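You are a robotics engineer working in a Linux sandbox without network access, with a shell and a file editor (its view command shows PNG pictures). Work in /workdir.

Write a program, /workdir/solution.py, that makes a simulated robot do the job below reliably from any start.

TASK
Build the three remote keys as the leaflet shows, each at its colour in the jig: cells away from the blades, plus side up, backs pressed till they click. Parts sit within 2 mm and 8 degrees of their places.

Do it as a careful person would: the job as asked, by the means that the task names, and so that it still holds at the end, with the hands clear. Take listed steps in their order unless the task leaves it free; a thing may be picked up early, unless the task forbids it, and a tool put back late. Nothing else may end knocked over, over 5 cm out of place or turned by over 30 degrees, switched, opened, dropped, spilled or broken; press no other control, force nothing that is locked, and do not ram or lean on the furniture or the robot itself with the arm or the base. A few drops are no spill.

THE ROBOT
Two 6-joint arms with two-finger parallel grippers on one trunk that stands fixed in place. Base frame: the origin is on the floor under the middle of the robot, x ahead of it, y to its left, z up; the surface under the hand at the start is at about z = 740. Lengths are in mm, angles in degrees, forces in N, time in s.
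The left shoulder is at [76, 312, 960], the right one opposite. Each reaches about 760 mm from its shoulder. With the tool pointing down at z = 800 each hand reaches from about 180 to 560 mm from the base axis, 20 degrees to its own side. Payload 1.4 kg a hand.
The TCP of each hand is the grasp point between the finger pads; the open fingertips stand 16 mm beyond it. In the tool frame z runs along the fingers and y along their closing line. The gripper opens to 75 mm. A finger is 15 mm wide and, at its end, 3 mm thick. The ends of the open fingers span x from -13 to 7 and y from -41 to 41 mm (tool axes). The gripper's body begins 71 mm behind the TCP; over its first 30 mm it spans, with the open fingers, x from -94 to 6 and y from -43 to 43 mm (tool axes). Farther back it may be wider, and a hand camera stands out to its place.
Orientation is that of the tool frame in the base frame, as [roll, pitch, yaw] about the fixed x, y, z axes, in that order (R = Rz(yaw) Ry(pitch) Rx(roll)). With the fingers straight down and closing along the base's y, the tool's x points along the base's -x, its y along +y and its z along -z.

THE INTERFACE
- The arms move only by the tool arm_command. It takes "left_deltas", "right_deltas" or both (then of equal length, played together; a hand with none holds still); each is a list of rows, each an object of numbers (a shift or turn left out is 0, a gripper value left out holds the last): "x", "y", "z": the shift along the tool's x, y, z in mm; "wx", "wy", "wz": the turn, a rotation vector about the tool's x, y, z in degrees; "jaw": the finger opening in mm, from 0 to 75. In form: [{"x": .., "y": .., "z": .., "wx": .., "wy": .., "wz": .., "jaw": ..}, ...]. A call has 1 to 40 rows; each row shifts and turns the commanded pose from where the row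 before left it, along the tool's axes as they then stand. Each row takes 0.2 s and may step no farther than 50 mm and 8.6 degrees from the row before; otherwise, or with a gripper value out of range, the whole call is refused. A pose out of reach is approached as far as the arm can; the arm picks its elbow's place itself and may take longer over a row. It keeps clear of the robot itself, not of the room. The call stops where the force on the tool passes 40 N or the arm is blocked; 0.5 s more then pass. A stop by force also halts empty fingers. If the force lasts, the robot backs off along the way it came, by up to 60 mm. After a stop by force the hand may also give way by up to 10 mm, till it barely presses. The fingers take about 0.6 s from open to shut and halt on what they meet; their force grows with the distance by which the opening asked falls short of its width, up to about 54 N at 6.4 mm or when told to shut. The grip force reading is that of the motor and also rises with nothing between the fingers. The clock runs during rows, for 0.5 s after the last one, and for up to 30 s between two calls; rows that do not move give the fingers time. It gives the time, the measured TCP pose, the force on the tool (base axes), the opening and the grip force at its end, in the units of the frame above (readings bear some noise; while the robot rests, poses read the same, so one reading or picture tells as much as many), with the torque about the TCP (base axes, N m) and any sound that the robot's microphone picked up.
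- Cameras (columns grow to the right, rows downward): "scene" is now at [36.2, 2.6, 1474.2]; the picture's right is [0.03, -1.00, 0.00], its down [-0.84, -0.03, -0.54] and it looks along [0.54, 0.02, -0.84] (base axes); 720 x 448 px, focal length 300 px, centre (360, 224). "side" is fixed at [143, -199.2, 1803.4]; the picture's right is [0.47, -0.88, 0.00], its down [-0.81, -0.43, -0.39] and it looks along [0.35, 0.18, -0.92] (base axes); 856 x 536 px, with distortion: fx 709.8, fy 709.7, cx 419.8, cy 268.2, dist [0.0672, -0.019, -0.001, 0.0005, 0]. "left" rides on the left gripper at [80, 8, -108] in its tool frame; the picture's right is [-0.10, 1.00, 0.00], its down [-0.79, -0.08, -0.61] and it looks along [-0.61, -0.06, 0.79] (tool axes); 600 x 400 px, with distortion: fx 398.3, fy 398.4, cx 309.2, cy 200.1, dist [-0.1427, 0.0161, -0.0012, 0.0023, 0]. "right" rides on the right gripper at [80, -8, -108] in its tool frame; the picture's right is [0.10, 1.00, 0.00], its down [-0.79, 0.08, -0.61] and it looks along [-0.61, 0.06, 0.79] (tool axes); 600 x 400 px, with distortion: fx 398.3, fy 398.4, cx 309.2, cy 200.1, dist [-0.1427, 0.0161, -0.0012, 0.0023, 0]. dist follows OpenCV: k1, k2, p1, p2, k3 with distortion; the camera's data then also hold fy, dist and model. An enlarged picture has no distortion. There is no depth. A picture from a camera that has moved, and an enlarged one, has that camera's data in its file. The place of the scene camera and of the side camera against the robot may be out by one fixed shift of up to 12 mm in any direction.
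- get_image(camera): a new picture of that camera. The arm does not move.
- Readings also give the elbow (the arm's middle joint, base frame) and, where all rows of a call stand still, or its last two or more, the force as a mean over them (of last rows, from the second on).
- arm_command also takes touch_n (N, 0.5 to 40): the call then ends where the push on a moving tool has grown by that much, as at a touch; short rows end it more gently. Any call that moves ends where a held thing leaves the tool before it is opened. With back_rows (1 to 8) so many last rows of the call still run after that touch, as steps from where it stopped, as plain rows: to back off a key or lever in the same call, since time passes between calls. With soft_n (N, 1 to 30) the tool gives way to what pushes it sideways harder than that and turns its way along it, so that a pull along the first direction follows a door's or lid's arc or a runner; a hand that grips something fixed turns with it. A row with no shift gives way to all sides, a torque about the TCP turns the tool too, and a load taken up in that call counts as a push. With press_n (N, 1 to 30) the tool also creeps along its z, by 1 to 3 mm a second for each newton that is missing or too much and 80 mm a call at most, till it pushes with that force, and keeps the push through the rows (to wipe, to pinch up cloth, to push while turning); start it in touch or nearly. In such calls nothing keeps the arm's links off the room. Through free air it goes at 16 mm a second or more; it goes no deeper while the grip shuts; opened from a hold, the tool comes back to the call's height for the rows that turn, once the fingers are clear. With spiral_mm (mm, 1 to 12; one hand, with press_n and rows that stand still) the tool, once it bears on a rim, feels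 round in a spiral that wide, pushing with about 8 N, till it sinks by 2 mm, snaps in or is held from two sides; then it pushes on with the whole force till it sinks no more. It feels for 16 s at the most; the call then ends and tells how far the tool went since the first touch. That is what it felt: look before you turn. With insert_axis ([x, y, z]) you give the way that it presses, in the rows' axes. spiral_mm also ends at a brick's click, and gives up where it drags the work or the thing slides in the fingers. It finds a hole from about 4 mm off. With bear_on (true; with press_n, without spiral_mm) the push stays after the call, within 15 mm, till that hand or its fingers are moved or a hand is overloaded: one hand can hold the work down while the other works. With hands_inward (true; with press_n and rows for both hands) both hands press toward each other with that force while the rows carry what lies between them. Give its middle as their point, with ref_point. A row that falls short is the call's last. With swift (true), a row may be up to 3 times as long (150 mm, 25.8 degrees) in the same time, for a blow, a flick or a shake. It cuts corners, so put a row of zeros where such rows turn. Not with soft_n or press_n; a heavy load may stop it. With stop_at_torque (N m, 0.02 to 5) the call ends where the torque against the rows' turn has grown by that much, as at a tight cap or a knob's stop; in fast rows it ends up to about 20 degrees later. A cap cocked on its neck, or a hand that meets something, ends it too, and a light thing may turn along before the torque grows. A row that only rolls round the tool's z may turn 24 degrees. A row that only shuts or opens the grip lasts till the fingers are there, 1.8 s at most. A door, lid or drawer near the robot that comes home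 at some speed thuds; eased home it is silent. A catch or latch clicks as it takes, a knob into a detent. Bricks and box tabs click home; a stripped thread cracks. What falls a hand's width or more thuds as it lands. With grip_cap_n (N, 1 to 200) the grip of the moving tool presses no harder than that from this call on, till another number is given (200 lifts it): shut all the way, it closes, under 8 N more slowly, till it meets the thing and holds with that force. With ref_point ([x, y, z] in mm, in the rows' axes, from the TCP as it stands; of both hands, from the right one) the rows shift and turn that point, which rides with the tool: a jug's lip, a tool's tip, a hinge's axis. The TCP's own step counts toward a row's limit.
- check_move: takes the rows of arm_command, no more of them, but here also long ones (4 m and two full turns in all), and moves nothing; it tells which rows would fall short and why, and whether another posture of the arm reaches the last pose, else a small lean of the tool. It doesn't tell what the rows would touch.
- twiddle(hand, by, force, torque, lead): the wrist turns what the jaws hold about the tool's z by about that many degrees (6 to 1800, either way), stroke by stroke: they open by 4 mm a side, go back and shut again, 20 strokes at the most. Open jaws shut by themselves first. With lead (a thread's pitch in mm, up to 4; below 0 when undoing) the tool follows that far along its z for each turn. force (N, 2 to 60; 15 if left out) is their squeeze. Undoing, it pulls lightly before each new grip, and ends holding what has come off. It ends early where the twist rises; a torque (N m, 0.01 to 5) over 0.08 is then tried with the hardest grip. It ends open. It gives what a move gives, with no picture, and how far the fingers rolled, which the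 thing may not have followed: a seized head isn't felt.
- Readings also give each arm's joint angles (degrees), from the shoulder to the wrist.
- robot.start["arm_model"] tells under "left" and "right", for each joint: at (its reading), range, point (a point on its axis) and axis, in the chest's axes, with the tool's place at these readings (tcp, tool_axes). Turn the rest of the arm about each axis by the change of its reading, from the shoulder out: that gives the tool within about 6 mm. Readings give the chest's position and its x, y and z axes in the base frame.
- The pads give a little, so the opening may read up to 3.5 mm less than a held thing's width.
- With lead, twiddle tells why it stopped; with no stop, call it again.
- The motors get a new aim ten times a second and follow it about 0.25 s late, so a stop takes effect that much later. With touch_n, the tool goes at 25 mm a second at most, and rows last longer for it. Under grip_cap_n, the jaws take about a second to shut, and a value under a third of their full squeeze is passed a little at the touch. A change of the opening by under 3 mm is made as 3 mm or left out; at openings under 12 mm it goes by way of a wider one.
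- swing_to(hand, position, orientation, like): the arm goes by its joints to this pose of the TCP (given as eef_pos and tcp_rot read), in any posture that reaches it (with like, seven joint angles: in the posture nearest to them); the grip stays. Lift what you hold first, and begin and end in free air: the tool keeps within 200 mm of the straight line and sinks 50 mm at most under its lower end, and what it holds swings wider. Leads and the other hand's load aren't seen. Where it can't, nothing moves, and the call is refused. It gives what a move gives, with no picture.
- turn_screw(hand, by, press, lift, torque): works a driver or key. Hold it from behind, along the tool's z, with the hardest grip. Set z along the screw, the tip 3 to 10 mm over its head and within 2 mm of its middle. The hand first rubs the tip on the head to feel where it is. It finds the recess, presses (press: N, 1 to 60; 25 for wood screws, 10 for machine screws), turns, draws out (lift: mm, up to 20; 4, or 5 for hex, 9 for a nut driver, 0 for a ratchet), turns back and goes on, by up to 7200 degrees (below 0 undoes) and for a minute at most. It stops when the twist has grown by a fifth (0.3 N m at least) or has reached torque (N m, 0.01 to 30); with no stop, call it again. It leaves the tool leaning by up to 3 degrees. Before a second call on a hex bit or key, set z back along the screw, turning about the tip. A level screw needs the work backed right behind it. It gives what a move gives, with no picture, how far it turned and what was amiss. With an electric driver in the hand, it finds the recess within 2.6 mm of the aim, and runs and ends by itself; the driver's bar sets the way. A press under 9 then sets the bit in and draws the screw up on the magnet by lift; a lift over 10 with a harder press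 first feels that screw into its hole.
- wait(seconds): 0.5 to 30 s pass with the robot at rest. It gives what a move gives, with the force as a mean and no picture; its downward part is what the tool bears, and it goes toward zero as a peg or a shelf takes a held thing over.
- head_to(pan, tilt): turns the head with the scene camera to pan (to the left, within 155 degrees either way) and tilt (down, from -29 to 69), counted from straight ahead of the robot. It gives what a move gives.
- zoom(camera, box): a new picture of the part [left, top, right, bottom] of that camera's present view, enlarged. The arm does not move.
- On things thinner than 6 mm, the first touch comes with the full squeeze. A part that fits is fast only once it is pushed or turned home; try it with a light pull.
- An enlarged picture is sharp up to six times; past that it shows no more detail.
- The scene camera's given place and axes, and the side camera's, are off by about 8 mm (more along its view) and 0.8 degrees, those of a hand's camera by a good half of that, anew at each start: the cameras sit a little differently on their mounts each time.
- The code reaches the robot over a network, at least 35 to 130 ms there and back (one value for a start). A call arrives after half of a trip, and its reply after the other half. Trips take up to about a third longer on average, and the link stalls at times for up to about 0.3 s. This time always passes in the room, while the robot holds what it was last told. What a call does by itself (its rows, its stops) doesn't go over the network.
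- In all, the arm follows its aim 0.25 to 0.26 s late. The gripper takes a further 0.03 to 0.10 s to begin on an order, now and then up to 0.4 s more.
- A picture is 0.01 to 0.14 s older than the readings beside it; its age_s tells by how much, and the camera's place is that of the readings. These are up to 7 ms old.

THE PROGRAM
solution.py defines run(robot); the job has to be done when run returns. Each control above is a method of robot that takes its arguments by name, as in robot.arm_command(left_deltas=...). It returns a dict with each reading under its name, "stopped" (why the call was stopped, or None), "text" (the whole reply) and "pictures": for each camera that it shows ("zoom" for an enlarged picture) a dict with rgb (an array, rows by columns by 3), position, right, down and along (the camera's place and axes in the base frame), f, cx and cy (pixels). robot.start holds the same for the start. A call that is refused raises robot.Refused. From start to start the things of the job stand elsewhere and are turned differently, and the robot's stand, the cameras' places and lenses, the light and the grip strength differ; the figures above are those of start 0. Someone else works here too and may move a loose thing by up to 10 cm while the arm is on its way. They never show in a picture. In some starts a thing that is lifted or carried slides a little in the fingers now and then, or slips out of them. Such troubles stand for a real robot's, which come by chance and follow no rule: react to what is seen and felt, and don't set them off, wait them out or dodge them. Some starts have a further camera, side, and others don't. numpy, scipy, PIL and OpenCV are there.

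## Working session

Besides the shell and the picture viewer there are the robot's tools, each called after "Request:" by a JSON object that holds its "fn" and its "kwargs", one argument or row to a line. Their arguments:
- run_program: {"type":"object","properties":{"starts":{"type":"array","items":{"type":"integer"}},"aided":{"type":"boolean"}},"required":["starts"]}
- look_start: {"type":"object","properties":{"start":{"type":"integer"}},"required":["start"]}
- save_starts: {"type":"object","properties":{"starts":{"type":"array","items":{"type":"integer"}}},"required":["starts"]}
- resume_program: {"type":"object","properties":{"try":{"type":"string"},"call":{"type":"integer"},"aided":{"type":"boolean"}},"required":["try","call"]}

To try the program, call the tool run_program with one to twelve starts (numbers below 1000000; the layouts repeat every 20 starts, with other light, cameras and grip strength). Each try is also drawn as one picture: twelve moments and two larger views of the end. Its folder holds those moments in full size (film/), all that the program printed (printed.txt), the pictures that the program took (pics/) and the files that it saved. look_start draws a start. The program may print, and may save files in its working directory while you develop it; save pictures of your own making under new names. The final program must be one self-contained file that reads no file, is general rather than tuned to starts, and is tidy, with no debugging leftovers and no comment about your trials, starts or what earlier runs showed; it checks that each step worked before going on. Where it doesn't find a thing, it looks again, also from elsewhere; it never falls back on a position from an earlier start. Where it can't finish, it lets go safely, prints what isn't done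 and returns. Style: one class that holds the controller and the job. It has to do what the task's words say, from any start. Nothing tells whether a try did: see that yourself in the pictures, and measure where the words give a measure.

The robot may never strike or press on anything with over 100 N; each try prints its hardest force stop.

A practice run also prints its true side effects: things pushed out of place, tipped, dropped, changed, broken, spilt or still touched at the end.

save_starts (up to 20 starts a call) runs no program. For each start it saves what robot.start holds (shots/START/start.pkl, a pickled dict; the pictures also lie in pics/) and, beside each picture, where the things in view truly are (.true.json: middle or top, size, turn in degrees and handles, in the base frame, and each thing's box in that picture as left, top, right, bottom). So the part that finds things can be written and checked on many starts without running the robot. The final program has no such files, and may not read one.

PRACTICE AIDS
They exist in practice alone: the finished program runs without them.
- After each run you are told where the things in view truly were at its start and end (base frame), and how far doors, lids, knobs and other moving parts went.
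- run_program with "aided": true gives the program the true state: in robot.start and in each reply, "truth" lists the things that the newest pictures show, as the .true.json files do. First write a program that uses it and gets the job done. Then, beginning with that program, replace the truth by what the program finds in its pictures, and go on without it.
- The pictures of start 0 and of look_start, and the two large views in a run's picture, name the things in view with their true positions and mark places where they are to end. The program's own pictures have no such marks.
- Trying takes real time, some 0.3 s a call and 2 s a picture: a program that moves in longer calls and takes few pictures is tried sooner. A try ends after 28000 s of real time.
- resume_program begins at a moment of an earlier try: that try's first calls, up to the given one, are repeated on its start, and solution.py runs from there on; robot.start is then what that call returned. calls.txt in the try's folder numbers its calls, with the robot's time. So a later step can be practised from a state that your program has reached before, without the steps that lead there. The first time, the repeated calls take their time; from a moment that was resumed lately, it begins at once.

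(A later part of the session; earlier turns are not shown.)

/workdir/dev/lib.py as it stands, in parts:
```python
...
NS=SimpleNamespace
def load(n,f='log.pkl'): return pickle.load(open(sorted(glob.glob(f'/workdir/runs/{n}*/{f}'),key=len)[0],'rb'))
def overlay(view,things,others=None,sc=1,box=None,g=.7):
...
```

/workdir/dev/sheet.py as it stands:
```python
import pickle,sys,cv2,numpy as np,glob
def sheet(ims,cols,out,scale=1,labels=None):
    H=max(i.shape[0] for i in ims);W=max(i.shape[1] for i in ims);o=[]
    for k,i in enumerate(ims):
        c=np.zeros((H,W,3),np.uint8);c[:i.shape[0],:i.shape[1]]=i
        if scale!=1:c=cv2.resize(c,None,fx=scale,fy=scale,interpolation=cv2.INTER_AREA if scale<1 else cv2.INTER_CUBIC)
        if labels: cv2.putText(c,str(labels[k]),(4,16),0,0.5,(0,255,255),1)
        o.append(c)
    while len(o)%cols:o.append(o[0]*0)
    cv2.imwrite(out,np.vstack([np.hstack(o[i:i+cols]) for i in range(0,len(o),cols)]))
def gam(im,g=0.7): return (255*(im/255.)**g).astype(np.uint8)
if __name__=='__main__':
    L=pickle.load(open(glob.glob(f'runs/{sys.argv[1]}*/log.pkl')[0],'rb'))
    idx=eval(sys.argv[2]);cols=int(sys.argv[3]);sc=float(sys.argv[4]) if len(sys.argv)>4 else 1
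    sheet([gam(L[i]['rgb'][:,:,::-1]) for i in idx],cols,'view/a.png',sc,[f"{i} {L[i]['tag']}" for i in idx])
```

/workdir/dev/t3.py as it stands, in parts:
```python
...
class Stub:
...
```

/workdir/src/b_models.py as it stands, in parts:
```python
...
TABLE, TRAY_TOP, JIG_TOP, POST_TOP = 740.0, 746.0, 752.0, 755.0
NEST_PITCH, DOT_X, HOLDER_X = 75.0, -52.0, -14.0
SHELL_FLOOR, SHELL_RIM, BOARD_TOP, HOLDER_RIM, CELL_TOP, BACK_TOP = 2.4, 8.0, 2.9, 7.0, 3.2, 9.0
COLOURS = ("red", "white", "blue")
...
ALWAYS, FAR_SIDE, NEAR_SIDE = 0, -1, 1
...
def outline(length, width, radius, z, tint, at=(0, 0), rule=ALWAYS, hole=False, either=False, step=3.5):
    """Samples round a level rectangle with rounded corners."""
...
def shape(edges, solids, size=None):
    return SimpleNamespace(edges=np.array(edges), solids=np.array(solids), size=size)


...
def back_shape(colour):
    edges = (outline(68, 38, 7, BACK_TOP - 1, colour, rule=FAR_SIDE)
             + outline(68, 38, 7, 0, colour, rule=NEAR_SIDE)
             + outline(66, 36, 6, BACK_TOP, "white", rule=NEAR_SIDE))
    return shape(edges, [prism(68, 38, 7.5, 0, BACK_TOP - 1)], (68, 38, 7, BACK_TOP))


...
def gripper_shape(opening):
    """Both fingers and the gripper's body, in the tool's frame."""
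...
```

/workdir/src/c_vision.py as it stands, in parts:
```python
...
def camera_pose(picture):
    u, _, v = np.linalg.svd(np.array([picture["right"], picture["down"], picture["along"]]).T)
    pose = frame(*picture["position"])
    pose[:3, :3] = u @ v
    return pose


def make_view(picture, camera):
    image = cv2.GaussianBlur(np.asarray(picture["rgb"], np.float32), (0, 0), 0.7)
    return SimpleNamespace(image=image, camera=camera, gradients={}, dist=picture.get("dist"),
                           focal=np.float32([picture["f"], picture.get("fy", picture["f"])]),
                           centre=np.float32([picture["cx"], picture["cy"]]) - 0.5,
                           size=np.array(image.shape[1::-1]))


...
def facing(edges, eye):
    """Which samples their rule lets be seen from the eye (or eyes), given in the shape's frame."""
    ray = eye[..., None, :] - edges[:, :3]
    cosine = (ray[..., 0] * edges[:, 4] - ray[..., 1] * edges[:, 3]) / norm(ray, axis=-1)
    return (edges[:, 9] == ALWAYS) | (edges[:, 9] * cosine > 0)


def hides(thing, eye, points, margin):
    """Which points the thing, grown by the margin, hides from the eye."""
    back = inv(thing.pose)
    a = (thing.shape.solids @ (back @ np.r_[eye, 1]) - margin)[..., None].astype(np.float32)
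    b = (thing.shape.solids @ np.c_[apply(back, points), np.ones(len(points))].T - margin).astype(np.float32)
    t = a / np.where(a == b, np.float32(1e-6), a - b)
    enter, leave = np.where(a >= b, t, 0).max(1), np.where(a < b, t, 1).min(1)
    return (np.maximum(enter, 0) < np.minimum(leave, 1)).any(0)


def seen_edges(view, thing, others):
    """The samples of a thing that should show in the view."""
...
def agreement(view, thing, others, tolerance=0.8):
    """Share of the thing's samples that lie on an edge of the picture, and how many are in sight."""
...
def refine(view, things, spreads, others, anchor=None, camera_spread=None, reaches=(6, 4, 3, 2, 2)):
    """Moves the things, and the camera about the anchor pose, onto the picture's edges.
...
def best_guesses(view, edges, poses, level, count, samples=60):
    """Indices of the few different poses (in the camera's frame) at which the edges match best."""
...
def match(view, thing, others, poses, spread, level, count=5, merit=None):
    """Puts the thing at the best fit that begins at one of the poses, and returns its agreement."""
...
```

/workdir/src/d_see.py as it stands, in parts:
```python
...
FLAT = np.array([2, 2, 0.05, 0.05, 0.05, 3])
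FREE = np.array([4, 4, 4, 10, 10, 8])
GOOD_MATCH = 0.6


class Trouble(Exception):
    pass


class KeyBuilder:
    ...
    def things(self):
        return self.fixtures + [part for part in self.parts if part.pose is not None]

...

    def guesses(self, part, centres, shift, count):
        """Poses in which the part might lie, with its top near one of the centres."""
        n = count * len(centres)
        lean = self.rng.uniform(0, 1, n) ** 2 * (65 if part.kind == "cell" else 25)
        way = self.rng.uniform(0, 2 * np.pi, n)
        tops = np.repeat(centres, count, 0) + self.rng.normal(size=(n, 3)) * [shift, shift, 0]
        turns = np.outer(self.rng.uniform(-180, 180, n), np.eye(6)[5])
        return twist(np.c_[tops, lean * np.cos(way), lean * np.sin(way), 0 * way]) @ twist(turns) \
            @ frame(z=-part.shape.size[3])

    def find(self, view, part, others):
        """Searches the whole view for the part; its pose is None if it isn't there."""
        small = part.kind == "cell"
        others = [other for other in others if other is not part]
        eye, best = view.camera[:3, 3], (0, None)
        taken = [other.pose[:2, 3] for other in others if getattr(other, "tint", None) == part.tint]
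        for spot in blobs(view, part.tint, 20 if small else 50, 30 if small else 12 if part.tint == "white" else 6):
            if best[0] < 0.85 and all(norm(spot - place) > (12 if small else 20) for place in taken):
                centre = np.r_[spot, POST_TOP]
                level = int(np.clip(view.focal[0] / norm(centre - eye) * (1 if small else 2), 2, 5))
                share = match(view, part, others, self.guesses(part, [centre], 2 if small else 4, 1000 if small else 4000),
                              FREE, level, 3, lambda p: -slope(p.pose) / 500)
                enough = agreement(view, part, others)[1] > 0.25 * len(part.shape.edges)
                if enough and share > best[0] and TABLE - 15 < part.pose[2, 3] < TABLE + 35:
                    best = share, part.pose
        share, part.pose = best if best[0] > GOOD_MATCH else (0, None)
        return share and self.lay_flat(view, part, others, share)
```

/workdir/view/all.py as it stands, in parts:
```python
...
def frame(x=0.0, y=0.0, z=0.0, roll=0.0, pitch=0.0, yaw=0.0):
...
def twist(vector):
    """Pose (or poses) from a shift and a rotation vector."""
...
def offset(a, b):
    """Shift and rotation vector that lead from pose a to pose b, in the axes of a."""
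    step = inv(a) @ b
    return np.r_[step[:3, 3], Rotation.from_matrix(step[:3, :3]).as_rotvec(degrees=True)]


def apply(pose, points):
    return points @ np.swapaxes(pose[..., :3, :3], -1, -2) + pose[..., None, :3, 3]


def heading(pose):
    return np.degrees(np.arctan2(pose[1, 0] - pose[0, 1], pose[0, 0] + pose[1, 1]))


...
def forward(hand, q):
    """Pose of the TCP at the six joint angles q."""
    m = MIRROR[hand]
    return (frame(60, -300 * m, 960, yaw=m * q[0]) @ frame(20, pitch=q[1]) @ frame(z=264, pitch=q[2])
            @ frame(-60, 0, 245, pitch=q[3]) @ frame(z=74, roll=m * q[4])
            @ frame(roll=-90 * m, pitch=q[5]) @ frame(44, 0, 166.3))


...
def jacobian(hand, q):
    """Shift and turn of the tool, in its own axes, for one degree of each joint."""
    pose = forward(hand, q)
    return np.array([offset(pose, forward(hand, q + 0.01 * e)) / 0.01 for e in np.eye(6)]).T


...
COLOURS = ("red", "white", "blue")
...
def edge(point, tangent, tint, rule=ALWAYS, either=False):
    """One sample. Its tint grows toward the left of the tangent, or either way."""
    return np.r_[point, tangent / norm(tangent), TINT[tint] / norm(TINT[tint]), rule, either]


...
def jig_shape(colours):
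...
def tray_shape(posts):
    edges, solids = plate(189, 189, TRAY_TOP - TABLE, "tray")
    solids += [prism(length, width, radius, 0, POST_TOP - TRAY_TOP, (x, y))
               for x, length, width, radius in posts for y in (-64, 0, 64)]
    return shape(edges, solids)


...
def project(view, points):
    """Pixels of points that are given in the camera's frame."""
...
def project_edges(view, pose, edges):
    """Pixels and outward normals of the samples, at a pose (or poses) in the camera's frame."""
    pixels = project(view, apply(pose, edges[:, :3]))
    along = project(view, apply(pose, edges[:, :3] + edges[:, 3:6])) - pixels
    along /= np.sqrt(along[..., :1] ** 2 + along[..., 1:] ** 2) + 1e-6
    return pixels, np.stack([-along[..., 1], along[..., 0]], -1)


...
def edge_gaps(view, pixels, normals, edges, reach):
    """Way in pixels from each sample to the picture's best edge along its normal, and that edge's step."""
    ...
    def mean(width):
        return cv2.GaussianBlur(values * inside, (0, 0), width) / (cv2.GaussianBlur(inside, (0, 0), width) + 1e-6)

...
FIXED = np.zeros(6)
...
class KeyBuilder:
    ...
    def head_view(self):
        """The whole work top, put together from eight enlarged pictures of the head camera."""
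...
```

View /workdir/view/a.png

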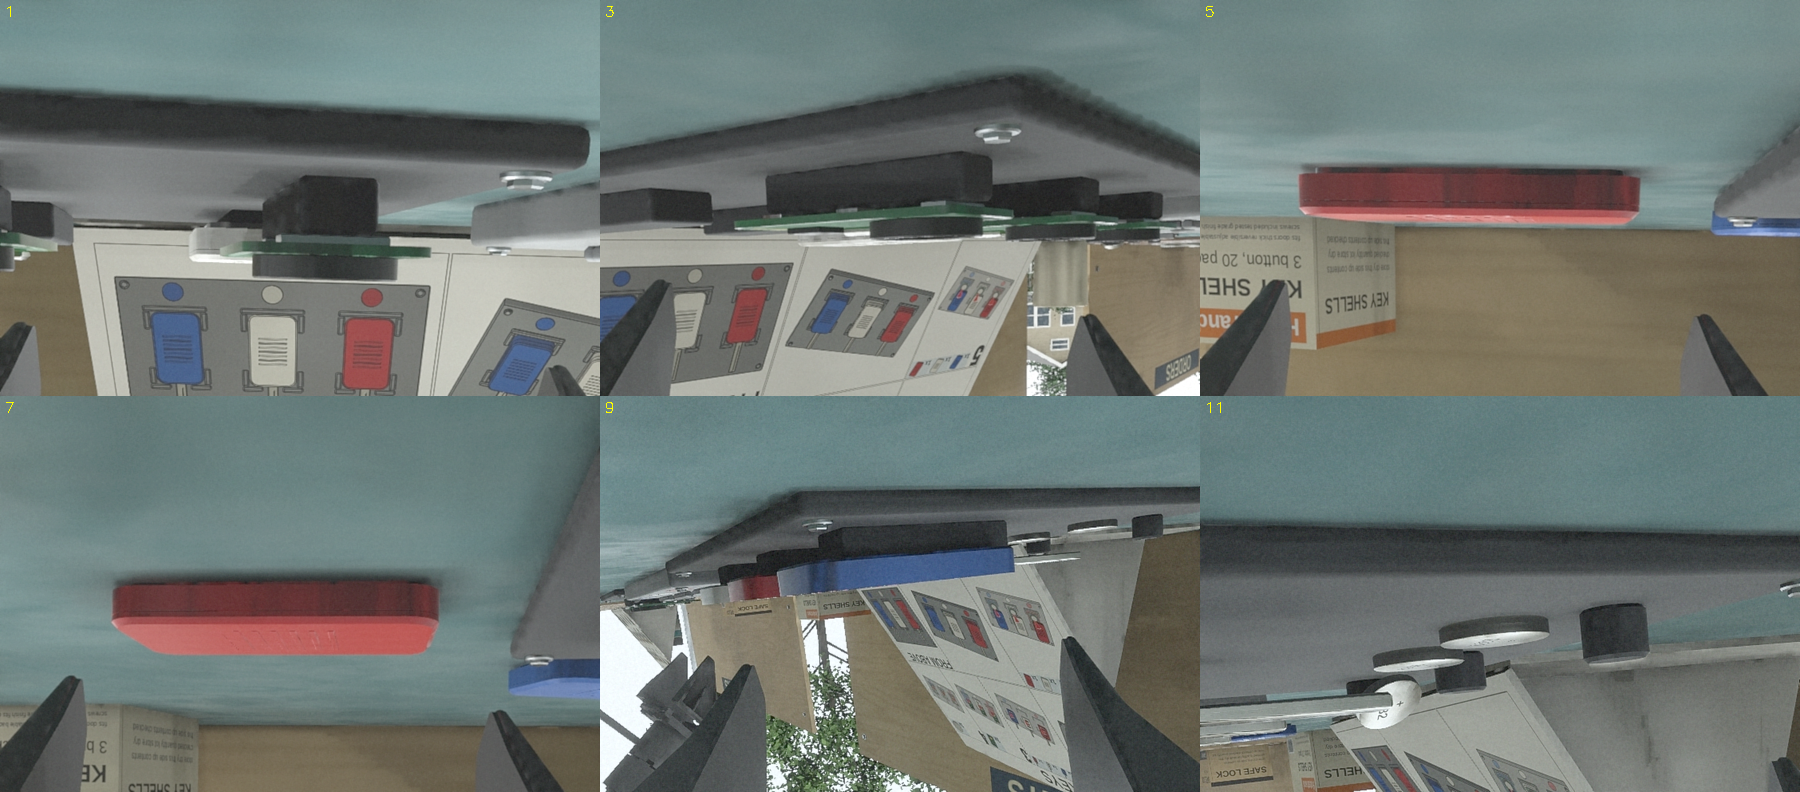

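```bash
cd /workdir && export OMP_NUM_THREADS=1 && cat > src/e_arm.py <<'E'
    # ------------------------------------------------------------ where a hand truly is

    def new_arm(self, hand):
        """An arm's state. Its bias tells how the true pose differs from the one that is read."""
        read = frame(*self.reading[hand + "_eef_pos"], *self.reading[hand + "_tcp_rot"])
        return SimpleNamespace(hand=hand, aim=read, jaw=self.reading[hand + "_opening"], mount=None, part=None,
                               hold=None, bias=np.zeros(len(BIAS_SIZES)), doubt=np.diag(BIAS_SIZES ** 2),
                               looked_at=None)

    def joints(self, arm):
        """The joint angles, made finer by the reading of the TCP."""
        q = np.delete(self.reading[arm.hand + "_joint angles"], 2).astype(float)
        pose = forward(arm.hand, q)
        rates = pose[:3, :3] @ jacobian(arm.hand, q)[:3]
        miss = self.reading[arm.hand + "_eef_pos"] - pose[:3, 3]
        return q + rates.T @ np.linalg.solve(rates @ rates.T + 4 * np.eye(3), miss)

    def tool(self, arm, q=None, bias=None):
        """The true pose of the fingers at joint angles q (by default those of now)."""
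        q = self.joints(arm) if q is None else q
        zero, stand, wrist, play, sag = np.split(arm.bias if bias is None else bias, [6, 12, 18, 24])
        droop = np.r_[0, sag * np.sin(np.radians(np.cumsum(q[1:4]))), 0, 0]
        return (frame(500, 0, TABLE) @ twist(stand) @ frame(-500, 0, -TABLE)
                @ forward(arm.hand, q + zero + droop) @ twist(wrist + play))

    def gripper(self, arm, pose):
        return SimpleNamespace(shape=gripper_shape(max(self.reading[arm.hand + "_opening"], 0)), pose=pose)

    def find_fingers(self, arm, picture):
        """Measures where the hand's camera sits against the fingers."""
        read = frame(*self.reading[arm.hand + "_eef_pos"], *self.reading[arm.hand + "_tcp_rot"])
        view, fingers = make_view(picture, inv(read) @ camera_pose(picture)), self.gripper(arm, None)
        draws = twist(self.rng.normal(size=(12000, 6)) * [8, 7, 8, 0, 0, 0])
        if match(view, fingers, [], draws, np.array([8, 8, 8, 0.2, 0.2, 0.2]), 2) > 0.7:
            arm.mount = inv(fingers.pose) @ view.camera

    def locate_hand(self, arm, picture):
        """Fits the hand's camera to the things that it shows, and learns the arm's bias from that."""
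        q = self.joints(arm)
        if arm.looked_at is not None:
            keep = np.ones(len(BIAS_SIZES))
            keep[18:24] = 0.9 * np.exp(-norm(q - arm.looked_at) / 40)
            arm.bias = arm.bias * keep
            arm.doubt = arm.doubt * np.outer(keep, keep) + np.diag(BIAS_SIZES ** 2 * (1 - keep ** 2))
        arm.looked_at = q
        tool = self.tool(arm, q)
        rates = np.array([offset(tool, self.tool(arm, q, arm.bias + 0.01 * e)) / 0.01
                          for e in np.eye(len(BIAS_SIZES))]).T
        doubt = rates @ arm.doubt @ rates.T
        spread = np.linalg.cholesky(doubt)
        view = make_view(picture, tool @ arm.mount)
        around = [thing for thing in self.things() if thing is not arm.part]

        def blockers():
            now = view.camera @ inv(arm.mount)
            held = [SimpleNamespace(shape=arm.part.shape, pose=now @ arm.hold)] if arm.part else []
            return [self.gripper(arm, now)] + held

        def attempt(start):
            view.camera = start @ arm.mount
            copies = [SimpleNamespace(**vars(thing)) for thing in around]
            marks = [copy for copy, edges in zip(copies, seen) if len(edges) > 8]
            others = copies + blockers()
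            information = refine(view, marks, [mark.spread / 4 for mark in marks], others, start, spread,
                                 (8, 5, 3, 2, 2))
            shares, counts = np.array([agreement(view, mark, others) for mark in marks]).T
            return shares @ counts, counts.sum(), information, view.camera

        seen = [seen_edges(view, thing, around + blockers()) if thing.spread is not FREE else [] for thing in around]
        view.located = False
        if max(map(len, seen)) < 20:
            return view
        tries = [attempt(tool)]
        if tries[0][0] < 0.7 * tries[0][1]:
            edges = np.vstack([np.c_[apply(thing.pose, e[:, :3]), e[:, 3:6] @ thing.pose[:3, :3].T, e[:, 6:9],
                                     0 * e[:, 9], e[:, 10]] for thing, e in zip(around, seen) if len(e)])
            draws = np.zeros((1, 6))
            for scale, level in ((1.3, 8), (0.3, 4)):
                draws = np.resize(draws, (6000, 6)) + scale * self.rng.normal(size=(6000, 6)) @ spread.T
                draws = draws[best_guesses(view, edges, inv(tool @ twist(draws) @ arm.mount), level, 4, 150)]
            tries += [attempt(tool @ twist(draw)) for draw in draws]
        hits, count, information, camera = max(tries, key=lambda result: result[0])
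        view.located, view.share = hits > max(0.4 * count, 20), (hits / max(count, 1), count, len(tries))
        if view.located:
            gain = arm.doubt @ rates.T
            for _ in range(3):
                arm.bias = arm.bias + gain @ np.linalg.solve(doubt, offset(self.tool(arm, q), camera @ inv(arm.mount)))
            arm.doubt = arm.doubt - gain @ information @ inv(np.eye(6) + doubt @ information) @ gain.T
        view.camera = self.tool(arm, q) @ arm.mount
        return view

E
python3 - <<'E'
s=open('src/d_see.py').read()
s=s.replace('GOOD_MATCH = 0.6\n','''GOOD_MATCH = 0.6
BIAS_SIZES = np.r_[0.7, 1, 1, 2, 2, 2,  # zero points of the joints
                   12, 12, 3, 0.3, 0.3, 1,  # the head camera's idea of the room
                   3, 3, 3, 2, 2, 2,  # the wrist
                   1, 1, 1, 0.4, 0.4, 0.4,  # play, which changes as the arm moves
                   1, 1, 1]  # sag of the three pitching joints
''')
open('src/d_see.py','w').write(s)
s=open('src/b_models.py').read()
s=s.replace("75.0, -52.0, -14.0","75.0, -52.0, -14.8").replace("2.4, 8.0, 2.9, 7.0, 3.2, 9.0","2.4, 8.0, 3.4, 6.7, 3.2, 9.0").replace("outline(68, 38, 7, 0, colour, rule=NEAR_SIDE)","outline(68, 38, 7, 2, colour, rule=NEAR_SIDE)")
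open('src/b_models.py','w').write(s)
s=open('src/c_vision.py').read()
s=s.replace("    return (edges[:, 9] == ALWAYS) | (edges[:, 9] * cosine > 0)","    return (edges[:, 9] == ALWAYS) | (edges[:, 9] * cosine > 0)")
open('src/c_vision.py','w').write(s)
s=open('src/d_see.py').read()
s=s.replace('''        return twist(np.c_[tops, lean * np.cos(way), lean * np.sin(way), 0 * way]) @ twist(turns) \\
            @ frame(z=-part.shape.size[3])
''','''        poses = twist(np.c_[tops, lean * np.cos(way), lean * np.sin(way), 0 * way]) @ twist(turns)
        return poses[openness(view, poses) > 0.25] @ frame(z=-part.shape.size[3])
''').replace("def guesses(self, part,","def guesses(self, view, part,").replace("self.guesses(part,","self.guesses(view, part,")
s=s.replace('''        taken = [other.pose[:2, 3] for other in others if getattr(other, "tint", None) == part.tint]
''','''        rivals = [other for other in others if hasattr(other, "tint") and (small or other.tint == part.tint)]
''').replace('''            if best[0] < 0.85 and all(norm(spot - place) > (12 if small else 20) for place in taken):
                centre = np.r_[spot, POST_TOP]
''','''            centre = np.r_[spot, POST_TOP]
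            if best[0] < 0.85 and not any(hides(rival, eye, [2 * centre - eye], 1)[0] for rival in rivals):
''')
open('src/d_see.py','w').write(s)
s=open('src/c_vision.py').read()
s=s.replace('''def hides(''','''def openness(view, pose):
    """Cosine of the angle between a pose's z and the line to the camera."""
    ray = view.camera[:3, 3] - pose[..., :3, 3]
    return (ray * pose[..., :3, 2]).sum(-1) / norm(ray, axis=-1)


def hides(''')
open('src/c_vision.py','w').write(s)
E
python3 dev/t3.py 5 6 7 10 11 19 3 12 | grep -v True.\\[
cat > dev/t4.py <<'E'
from t3 import *
ims=[]
for r in sys.argv[1:]:
    L=load('*start'+r);k=KeyBuilder(Stub(L));k.__dict__.update(pickle.load(open(f'view/world{r}.pkl','rb')))
    for p in k.parts: p.spread=FREE if p.spread[2]>1 else FLAT
    o='';cams={}
    for i,p in enumerate(L):
        if p['cam']=='scene':continue
        a=k.arms[p['cam']];k.reading=p['read']
        if a.mount is None:k.find_fingers(a,p)
        T=k.tool(a);t0=time.time();v=k.locate_hand(a,p);e=offset(T,k.tool(a));cams[i]=v.camera if v.located else None
        o+=' | %.2f/%d/%d %.1f %.1f'%(*getattr(v,'share',(0,0,0)),norm(e[:3]),norm(e[3:]))
    print(r,o);pickle.dump(cams,open(f'view/cams{r}.pkl','wb'))
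    for a in k.arms.values():print('     ',np.delete(a.bias,range(18,24)).round(1))
E
python3 dev/t4.py 5 6 7 10 11 19 3 12
```

```text
  t 1.7 3.1 q [0.95 0.95 0.94 0.73 0.72 0.72 0.89 0.85 0.   0.97 1.   1.  ] shift [6.38 8.61] scale 0.9993
     cell white [ 0.45 -0.75 -0.58] 35 43 False
  t 1.7 4.4 q [0.96 0.92 0.94 0.72 0.83 0.71 0.79 0.82 0.   0.96 1.   0.66] shift [-10.49  13.01] scale 0.9994
     board green [ 3.48 -3.15 -7.33] 1 0 False
     cell white [-137.54 -292.06   -4.29] 39 0 False
  t 1.6 4.5 q [0.91 0.85 0.93 0.66 0.66 0.65 0.85 0.63 0.69 1.   0.99 0.99] shift [13.36 -5.38] scale 1.0005
     back red [ 1.16 -0.63  0.5 ] 0 0 True
     back white [-1.06  0.07  1.66] 6 9 False
     back blue [-1.18  0.99  1.84] 5 8 False
  t 1.7 4.2 q [0.84 0.88 0.88 0.79 0.67 0.68 0.85 0.89 0.88 0.99 0.98 1.  ] shift [-3.09 -1.82] scale 0.9994
     board green [ 3.8  -3.73 -7.45] 1 0 False
  t 1.7 3.9 q [0.95 0.95 0.94 0.74 0.69 0.68 0.87 0.67 0.   0.99 0.99 0.99] shift [-5.16 12.21] scale 0.9999
     back white [-2.8   0.45  3.54] 8 12 False
  t 1.8 4.2 q [0.96 0.94 0.96 0.74 0.69 0.69 0.87 0.81 0.   0.99 0.99 0.79] shift [-19.06  10.16] scale 1.0002
     cell white [238.86 -40.49  -5.49] 48 52 False
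  t 1.7 3.9 q [0.94 0.94 0.92 0.79 0.72 0.71 0.91 0.79 0.75 1.   0.99 1.  ] shift [ 5.64 -0.63] scale 1.0008
     board green [ 4.03 -2.62 -7.11] 1 0 False
     back blue [-3.99  0.88  3.72] 6 7 False
     cell white [-1.08 -0.64  1.58] 28 29 False
  t 1.9 4.9 q [0.89 0.89 0.97 0.73 0.7  0.69 0.73 0.82 0.   1.   1.   0.84] shift [-0.31  3.24] scale 0.9994
     back red [ 105.04 -362.02    8.24] 12 0 False
     cell white [-25.23 431.29  -2.94] 46 50 False
5  | 0.85/625/5 16.4 3.9 | 0.86/690/1 0.5 0.1 | 0.85/798/2 4.9 1.3 | 0.85/212/2 5.4 0.8 | 0.86/132/2 4.6 0.7 | 0.84/239/1 5.4 0.7 | 0.93/580/5 3.6 4.3 | 0.95/624/1 0.2 0.1 | 0.93/624/2 5.8 1.4 | 0.93/94/1 2.3 0.4 | 0.98/142/1 2.0 0.4 | 0.89/149/1 0.3 0.1
      [-1.  -1.   0.1  3.7 -2.4 -1.8 19.8 -3.2 -0.9  0.3 -0.3 -0.9  3.6 -1.9  1.  -0.7 -1.5 -1.7  0.5  1.2  0.4]
      [  0.5   0.1   0.    2.4   2.4  -0.6   7.8 -12.8  -1.    0.2  -0.2  -0.6  -1.3  -0.1  -0.5   0.   -1.1   0.6   0.1   0.3   0.7]
6  | 0.78/690/5 24.9 4.6 | 0.78/778/1 0.2 0.1 | 0.82/532/2 6.3 1.3 | 0.69/85/3 4.3 0.9 | 0.82/254/2 9.3 0.6 | 0.77/293/1 3.9 0.6 | 0.87/613/5 15.6 3.8 | 0.87/741/1 0.4 0.1 | 0.90/623/2 7.7 1.8 | 0.93/196/2 11.1 0.3 | 0.92/208/1 2.6 0.5 | 0.93/228/1 1.5 0.3
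      [-0.2 -0.4 -1.8  5.5  2.3  1.2 20.1 -7.6  0.2  0.1 -0.3  0.4 -0.9  2.7  1.9 -0.5 -1.   1.4  1.8  0.2 -0.2]
      [  0.    0.3  -1.7   5.7   0.8  -1.3  24.9 -13.4  -2.4  -0.1  -0.1  -0.3  -0.7  -3.    1.9   1.1  -1.5   1.2   0.9  -0.4   1.1]
7  | 0.84/570/5 12.5 3.8 | 0.86/617/1 0.3 0.0 | 0.75/681/1 1.7 0.3 | 0.80/97/1 2.4 0.2 | 0.61/31/2 0.1 0.0 | 0.67/105/2 0.8 0.2 | 0.93/695/5 17.9 3.9 | 0.93/743/1 1.0 0.1 | 0.91/738/2 9.3 0.5 | 0.93/307/1 4.2 0.6 | 0.92/325/1 3.1 0.6 | 0.92/323/1 2.7 0.4
      [-0.3 -0.2 -0.  -0.2 -1.3  0.9 -7.7  1.7  0.  -0.  -0.1 -1.1 -0.1  0.3 -0.2 -0.6 -1.3  0.7  0.1  0.1  0.1]
      [ 0.3 -0.1 -1.1  3.9  0.8 -1.6  6.   0.  -1.1 -0.1 -0.3 -0.6  1.7  2.2  0.9 -0.2 -0.8 -0.2  1.1 -0.   0.4]
10  | 0.85/640/1 1.7 2.2 | 0.87/673/1 0.1 0.1 | 0.80/579/2 4.9 0.4 | 0.67/85/2 1.1 0.9 | 0.93/198/1 3.1 0.4 | 0.81/255/1 1.1 0.5 | 0.78/908/5 8.1 1.1 | 0.78/961/1 0.3 0.1 | 0.85/899/1 4.5 0.7 | 0.92/259/1 3.0 0.3 | 0.83/315/1 2.7 0.5 | 0.82/357/1 1.1 0.2
      [ 0.1 -0.5  0.   2.9 -0.1 -0.1 12.9  1.3 -0.4  0.1 -0.2  0.6  1.3  0.9  1.5 -0.1 -0.9 -0.3 -0.1  0.8  0.6]
      [-0.5 -0.3  0.8 -0.  -0.9 -0.5  0.6  1.9 -0.2  0.3 -0.3  0.7  0.5  0.4 -0.8 -0.1 -0.2  0.6 -0.3  0.7  0.2]
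11  | 0.84/688/5 10.6 5.1 | 0.85/674/1 0.2 0.1 | 0.79/714/1 3.6 1.1 | 0.88/100/1 3.2 0.5 | 0.85/60/1 3.4 0.3 | 0.00/0/0 0.6 0.1 | 0.89/514/1 10.7 3.6 | 0.96/588/1 0.3 0.2 | 0.92/722/2 4.8 0.7 | 0.96/173/1 1.7 0.3 | 0.97/198/1 2.0 0.3 | 0.94/199/1 0.6 0.1
      [ -0.2  -0.    0.3  -1.4  -2.    2.3  -1.8 -19.   -1.1  -0.3  -0.2   0.4  -0.5   1.   -0.6  -0.8  -1.    1.7  -0.4   0.2   0.5]
      [ -0.   -0.1   0.4   1.1   0.6   1.7  11.4 -11.4  -0.7   0.3  -0.2   0.3   1.7  -2.1  -0.    0.4  -1.5  -1.2  -0.2   0.4   0.4]
19  | 0.82/669/5 26.9 2.9 | 0.80/766/1 0.2 0.1 | 0.74/753/1 4.1 0.7 | 0.67/157/2 3.3 0.7 | 0.71/180/1 3.2 0.4 | 0.73/263/1 2.8 0.5 | 0.77/789/5 22.5 1.6 | 0.80/811/1 0.1 0.1 | 0.85/715/2 4.9 0.9 | 0.90/133/1 1.3 0.3 | 0.89/166/1 1.9 0.4 | 0.90/202/1 0.8 0.1
      [-0.4 -0.4  0.7  1.6  1.2 -1.5 27.4 -0.6 -0.6  0.1 -0.2  0.1 -0.3 -0.1  0.3 -0.3 -0.2 -1.3 -0.3  0.3  0.6]
      [-0.1 -0.3  0.2  0.  -1.1  0.3 25.  -6.7 -0.5  0.1 -0.1 -0.2  1.3 -1.1  0.2  0.5 -1.5 -0.1 -0.1  0.4  0.1]
3  | 0.77/542/5 4.9 3.3 | 0.76/596/1 0.1 0.1 | 0.71/462/1 3.8 1.2 | 0.85/84/1 1.9 0.2 | 0.76/109/1 3.3 0.9 | 0.66/105/2 2.4 0.6 | 0.87/698/1 6.8 4.2 | 0.86/800/1 0.3 0.0 | 0.94/711/1 3.7 0.5 | 0.93/134/1 1.4 0.3 | 0.92/153/1 1.2 0.3 | 0.93/175/1 0.6 0.0
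      [ 0.2 -0.1  0.5  2.1  2.2 -0.4 -0.6  7.5 -1.  -0.3 -0.2  0.  -1.2  0.5  2.1 -0.1 -0.4 -0.8 -0.3 -0.2  0.7]
      [ 0.3 -0.4  0.  -1.2  0.1  1.5 -8.5  2.4 -0.2  0.  -0.  -0.3  1.7  0.   0.3  0.2 -1.9 -1.4  0.2  0.2 -0. ]
12  | 0.84/677/1 2.5 2.3 | 0.86/726/1 0.2 0.2 | 0.76/702/1 1.4 0.2 | 0.00/0/0 0.2 0.1 | 0.89/163/1 2.6 0.3 | 0.86/137/1 0.8 0.3 | 0.88/749/1 5.3 1.6 | 0.88/783/1 0.3 0.1 | 0.92/739/1 3.2 0.6 | 0.93/231/1 2.9 0.2 | 0.92/291/1 2.8 0.5 | 0.85/252/1 0.4 0.2
      [-0.1 -0.2 -0.1 -0.3  0.3  0.4 -0.8 -3.1 -0.6  0.  -0.1 -0.   1.2  1.1 -0.1  0.1 -1.5  0.1  0.   0.   0.3]
      [-0.1 -0.1  0.2 -1.  -0.5 -0.2 -0.9 -1.4 -0.8  0.4 -0.4  0.2 -0.4  0.3 -0.9 -0.2 -1.1  0.6  0.   0.2  0.5]
```

```bash
cd /workdir && export OMP_NUM_THREADS=1 && cat > dev/t5.py <<'E'
from t3 import *
import lib
S=dict(bL=61,bW=30.8,br=4.4,bt=3.4,bb=2.2,hx=-14.8,ro=12.5,ri=10.45,rz=6.7,gr=5.65,gz=3.8,sx=26.2,sl=1.7,sw=21.7,cx=16,cs=10,cz=4.3,qx=7,qy=9.5,ql=9,qw=3.4,qz=5.4,
 kL=68,kW=38,kr=7,k0=2,k1=8,kt=9,ki=1,kr2=6,sL=68,sW=38,sr=7.2,s0=0,s1=8,iL=62,iW=32,ir=4.2,sf=2.4,pL=10.5,pW=18.5,pp=16,bz=3,bw=8,bl=39,bx=54.5,cr=10,ct=3.2)
def ol(L,W,r,z,tint,at=(0,0),rule=0,hole=False,either=False,n=(12,6,3)):
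    out=[]
    for k,(a,b,m) in enumerate(((L,W,n[1]),(W,L,n[0]))*2):
        sp=[frame(a/2,(b-2*r)*((i+.5)/m-.5)*(.8 if r==0 else 1)) for i in range(m)]+[frame(a/2-r,b/2-r,yaw=90*(i+.5)/n[2])@frame(r) for i in range(n[2] if r else 0)]
        for s in sp: s=frame(*at,z,yaw=90*k)@s;out.append(edge(s[:3,3],s[:3,1]*(-1 if hole else 1),tint,rule,either))
    return out
def ci(r,z,t,**k):return ol(2*r,2*r,r,z,t,n=(0,0,7),**k)
def form(kind,c,S):
    g=NS(**S);at=(g.hx,0)
    if kind=='board':return ol(g.bL,g.bW,g.br,g.bt,'green',rule=-1)+ol(g.bL,g.bW,g.br,g.bb,'green',rule=1)+ci(g.gr,g.gz,'gold',at=at)+ol(g.sl,g.sw,0,g.bt,'gold',(g.sx,0),n=(0,5,0))+ol(g.cs,g.cs,0,g.cz,'black',(g.cx,0),-1,n=(2,2,0))+ol(g.cs,g.cs,0,g.bt,'black',(g.cx,0),1,n=(2,2,0))+ol(g.ql,g.qw,0,g.qz,'white',(g.qx,g.qy),n=(2,1,0))+ci(g.ro,g.rz,'black',at=at,rule=-1)+ci(g.ro,g.bt,'black',at=at,rule=1)+ci(g.ri,g.rz,'black',at=at,rule=-1,hole=True)+ci(g.ri,g.bt,'black',at=at,rule=1,hole=True)
    if kind=='back':return ol(g.kL,g.kW,g.kr,g.k1,c,rule=-1)+ol(g.kL,g.kW,g.kr,g.k0,c,rule=1)+ol(g.kL,g.kW,g.kr,g.k1,'white',rule=1)
    if kind=='cell':return ci(g.cr,g.ct,'white')
    return ol(g.sL,g.sW,g.sr,g.s1,c,rule=-1)+ol(g.sL,g.sW,g.sr,g.s0,c,rule=1)+ol(g.sL,g.sW,g.sr,g.s1,'white',rule=1)+ol(g.iL,g.iW,g.ir,g.s1,'white',hole=True)+ol(g.bl,g.bw,0,g.bz,'white',(g.bx,0),either=True,n=(4,1,0))+sum([ol(g.pL,g.pW,0,g.sf,c,(i*g.pp,0),hole=True,n=(2,3,0)) for i in(-1,0,1)],[])
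I=[]
def add(k,v,sp,extra=[]):
    for p in k.parts:
        if p.pose is not None and p.spread[2]<1:
            c=NS(**vars(p));o=[t for t in k.things() if t is not p]+extra
            if agreement(v,c,o)[1]>.3*len(c.shape.edges):
                refine(v,[c],[sp],o)
                if agreement(v,c,o,1.5)[0]>.45:I.append((v,c,o,sp))
for r in ('5','6','10','19','3','11'):
    L=load('*start'+r);k=KeyBuilder(Stub(L));k.__dict__.update(pickle.load(open(f'view/world{r}.pkl','rb')));add(k,k.head_view(),FLAT)
    for i,c in pickle.load(open(f'view/cams{r}.pkl','rb')).items():
        if c is not None and L[i]['tag'][:3]!='cal':add(k,make_view(L[i],c),np.array([2,2,.3,.1,.1,2]))
L=load('004');k=KeyBuilder(Stub(L));k.fixtures=[NS(shape=jig_shape(COLOURS),pose=frame(497.8,-14,752),spread=FIXED),NS(shape=tray_shape([]),pose=frame(522.7,231,746),spread=FIXED),NS(shape=tray_shape([]),pose=frame(522.7,-259,746),spread=FIXED)]
sh=lambda x,y,a:frame(x,y,755,yaw=a)@frame(-20)
for p,T in zip(k.parts,[sh(489,237,3),sh(493,167,0),sh(489,297,1),frame(478,-195,755),frame(478,-259,755),frame(481,-319,755,yaw=-2),frame(568,-407,740,yaw=84),frame(568,-195,749),frame(668,-314,740,yaw=67),frame(572,281,746),frame(575,240,746)]):p.pose=T;p.spread=FLAT
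for i,h in((20,'right'),(26,'left')):k.reading=L[i]['read'];k.find_fingers(k.arms[h],L[i])
if k.arms['left'].mount is None: p=load('008')[2];k.reading=p['read'];k.find_fingers(k.arms['left'],p)
n0=len(I)
for i in (10,12,16,22,24,26):
    a=k.arms[L[i]['cam']];k.reading=L[i]['read'];v=k.locate_hand(a,L[i]);g=[k.gripper(a,k.tool(a))]
    if v.located:
        for w in(v,make_view(L[i+1],v.camera)):add(k,w,np.array([2,2,.3,.1,.1,2]),g)
keys=list(S);S0=dict(S)
for it in range(7):
    F={};H=np.eye(len(keys))*2;b=np.zeros(len(keys));Q={}
    for v,c,o,sp in I:
        kk=c.kind,c.tint
        if kk not in F:
            e=np.array(form(*kk,S));D=np.array([(np.array(form(*kk,{**S,n:S[n]+.01}))[:,:3]-e[:,:3])/.01 for n in keys]);F[kk]=np.c_[e,np.arange(len(e))],D
        e,D=F[kk];c.shape=NS(edges=e[:,:11],solids=c.shape.solids,size=c.shape.size);T0=getattr(c,'T0',c.pose);c.T0=T0
        refine(v,[c],[sp*[1,1,0,0,0,1]],o,reaches=(3,2));Q.setdefault(c.kind,[]).append(agreement(v,c,o)[0]);c.shape.edges=e;e=seen_edges(v,c,o);idx=e[:,11].astype(int);e=e[:,:11];c.shape.edges=c.shape.edges[:,:11]
        M=inv(v.camera)@c.pose;u,n=project_edges(v,M,e);g,s=edge_gaps(v,u,n,e,3 if it<4 else 2);w=np.minimum(s/10,1)/(1+(g/(1 if it<4 else .5))**2)
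        sl=np.stack([((project(v,apply(M,e[:,:3]+.1*a))-u)*n).sum(1)/.1 for a in np.eye(3)],1);A=np.c_[sl,np.radians(np.cross(e[:,:3],sl))]*sp*[1,1,.2,.2,.2,1];J=(D[:,idx]*sl).sum(2).T
        W=np.diag(w);W=W-W@A@inv(A.T@W@A+np.eye(6))@A.T@W;H+=J.T@W@J;b+=J.T@W@g
        if it==0:
            c.pose=frame(*c.pose[:2,3],min((740,746,749,752,755),key=lambda z:abs(z-c.pose[2,3])),yaw=heading(c.pose))
    x=np.linalg.solve(H,b)
    for n,d in zip(keys,x):S[n]+=d
    print({a:round(np.mean(q),3) for a,q in Q.items()})
print(len(I),' '.join(f'{n}={S[n]:.2f}' for n in keys))
Z=[i for i in I[n0:] if i[0].dist is None];sheet([overlay(v,[c for w,c,_,_ in Z if w is v],[]) for v in {id(i[0]):i[0] for i in Z}.values()],3,'view/a.png')
E
python3 dev/t5.py
```

```text
{'shell': np.float64(0.88), 'board': np.float64(0.715), 'back': np.float64(0.852), 'cell': np.float64(0.964)}
{'shell': np.float64(0.934), 'board': np.float64(0.734), 'back': np.float64(0.863), 'cell': np.float64(0.964)}
{'shell': np.float64(0.935), 'board': np.float64(0.737), 'back': np.float64(0.864), 'cell': np.float64(0.964)}
{'shell': np.float64(0.936), 'board': np.float64(0.748), 'back': np.float64(0.865), 'cell': np.float64(0.963)}
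{'shell': np.float64(0.937), 'board': np.float64(0.761), 'back': np.float64(0.865), 'cell': np.float64(0.964)}
{'shell': np.float64(0.936), 'board': np.float64(0.765), 'back': np.float64(0.864), 'cell': np.float64(0.964)}
{'shell': np.float64(0.937), 'board': np.float64(0.766), 'back': np.float64(0.864), 'cell': np.float64(0.964)}
193 bL=60.78 bW=30.72 br=4.50 bt=3.10 bb=1.88 hx=-14.42 ro=12.86 ri=10.20 rz=3.18 gr=5.64 gz=3.41 sx=26.10 sl=1.79 sw=21.70 cx=16.02 cs=10.14 cz=4.08 qx=9.11 qy=9.50 ql=9.12 qw=3.36 qz=4.71 kL=68.19 kW=38.13 kr=7.44 k0=1.80 k1=8.05 kt=9.00 ki=1.00 kr2=6.00 sL=68.21 sW=38.18 sr=7.38 s0=0.90 s1=8.00 iL=61.90 iW=31.90 ir=4.33 sf=3.03 pL=10.51 pW=18.49 pp=16.00 bz=5.16 bw=8.23 bl=38.33 bx=54.87 cr=9.98 ct=3.29
```

```bash
cd /workdir && export OMP_NUM_THREADS=1 && python3 - <<'E'
s=open('dev/t5.py').read()
s=s.replace("import lib\n","import lib\nTINT['grey']=(.6,-1,.4)\n").replace("'black'","'grey'").replace("hx=-14.8","hx=-14").replace("bt=3.4,bb=2.2","bt=3.1,bb=2").replace("rz=6.7","rz=6.4").replace("qx=7,","qx=9,").replace("gz=3.8","gz=3.4")
s=s.replace("    print({a:round(np.mean(q),3) for a,q in Q.items()})","print({a:round(float(np.mean(q)),3) for a,q in Q.items()})")
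s=s[:s.index("Z=[i for")]+"Z=[i for i in I[n0:] if i[0].dist is None and i[1].kind=='board'];sheet([around(v,c,150,2) for v,c,_,_ in Z[-3:]],3,'view/a.png')\n"
open('dev/t5.py','w').write(s)
E
python3 dev/t5.py
```

```text
{'shell': 0.937, 'board': 0.768, 'back': 0.864, 'cell': 0.964}
193 bL=60.95 bW=30.84 br=4.57 bt=2.79 bb=1.88 hx=-14.50 ro=12.39 ri=10.62 rz=6.00 gr=5.64 gz=3.41 sx=26.18 sl=1.79 sw=21.70 cx=16.14 cs=9.90 cz=4.18 qx=9.07 qy=9.51 ql=9.11 qw=3.36 qz=4.57 kL=68.19 kW=38.13 kr=7.44 k0=1.80 k1=8.05 kt=9.00 ki=1.00 kr2=6.00 sL=68.21 sW=38.18 sr=7.38 s0=0.90 s1=8.00 iL=61.90 iW=31.90 ir=4.33 sf=3.03 pL=10.51 pW=18.49 pp=16.00 bz=5.16 bw=8.23 bl=38.33 bx=54.87 cr=9.98 ct=3.29
```

View /workdir/view/a.png

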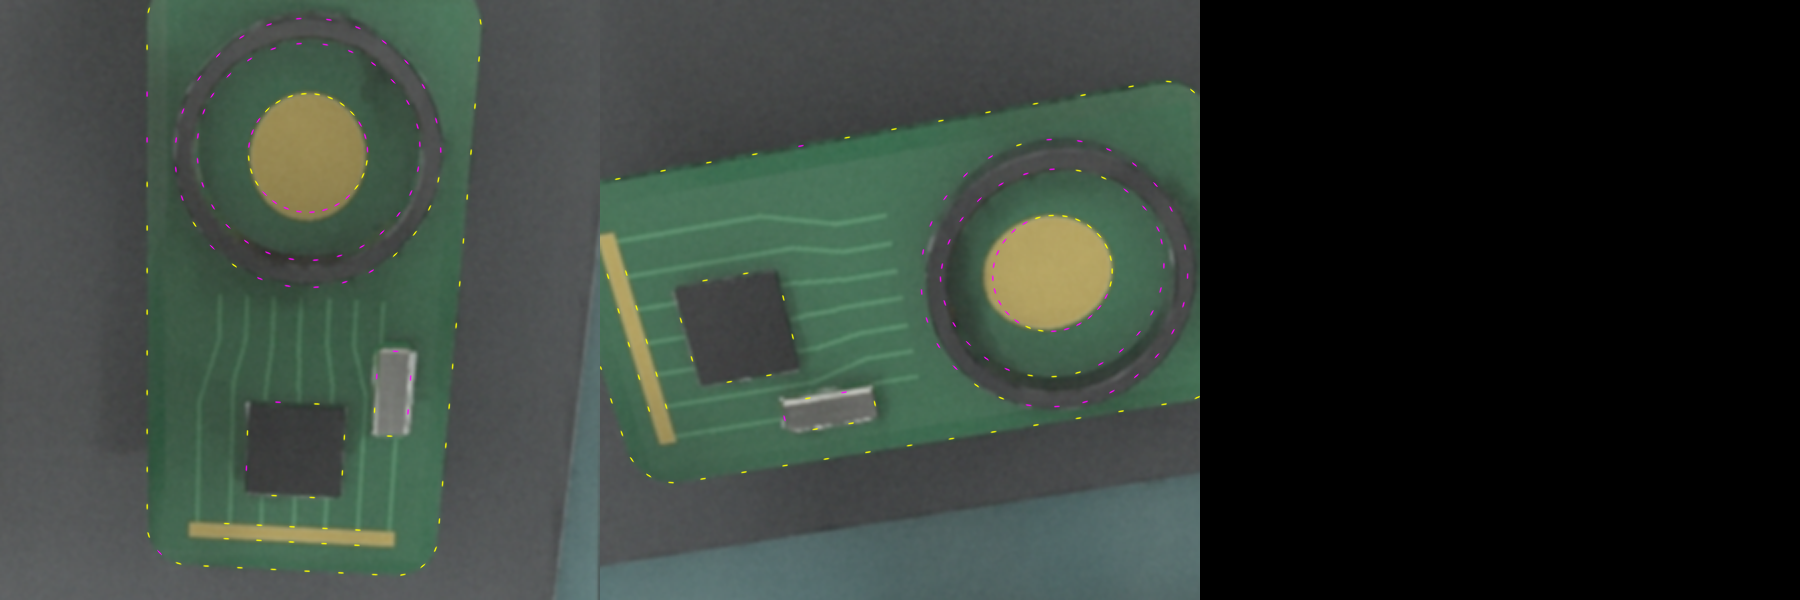

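```bash
cd /workdir && export OMP_NUM_THREADS=1 && sed -i "s/ci(g.gr,g.gz,'gold',at=at)/ci(g.gr,g.gz,'gold',at=(g.gx,0))/; s/hx=-14,/hx=-15,gx=-13.9,/; s/gz=3.4/gz=3/" dev/t5.py && python3 dev/t5.py
```

```text
{'shell': 0.937, 'board': 0.84, 'back': 0.864, 'cell': 0.964}
193 bL=60.62 bW=30.64 br=4.45 bt=3.50 bb=2.15 hx=-14.93 gx=-14.01 ro=12.37 ri=10.54 rz=7.07 gr=5.67 gz=3.37 sx=26.03 sl=1.79 sw=21.70 cx=16.08 cs=9.95 cz=4.69 qx=9.10 qy=9.48 ql=9.11 qw=3.36 qz=5.04 kL=68.19 kW=38.13 kr=7.44 k0=1.80 k1=8.05 kt=9.00 ki=1.00 kr2=6.00 sL=68.21 sW=38.18 sr=7.38 s0=0.90 s1=8.00 iL=61.90 iW=31.90 ir=4.33 sf=3.03 pL=10.51 pW=18.49 pp=16.00 bz=5.16 bw=8.23 bl=38.33 bx=54.87 cr=9.98 ct=3.29
```

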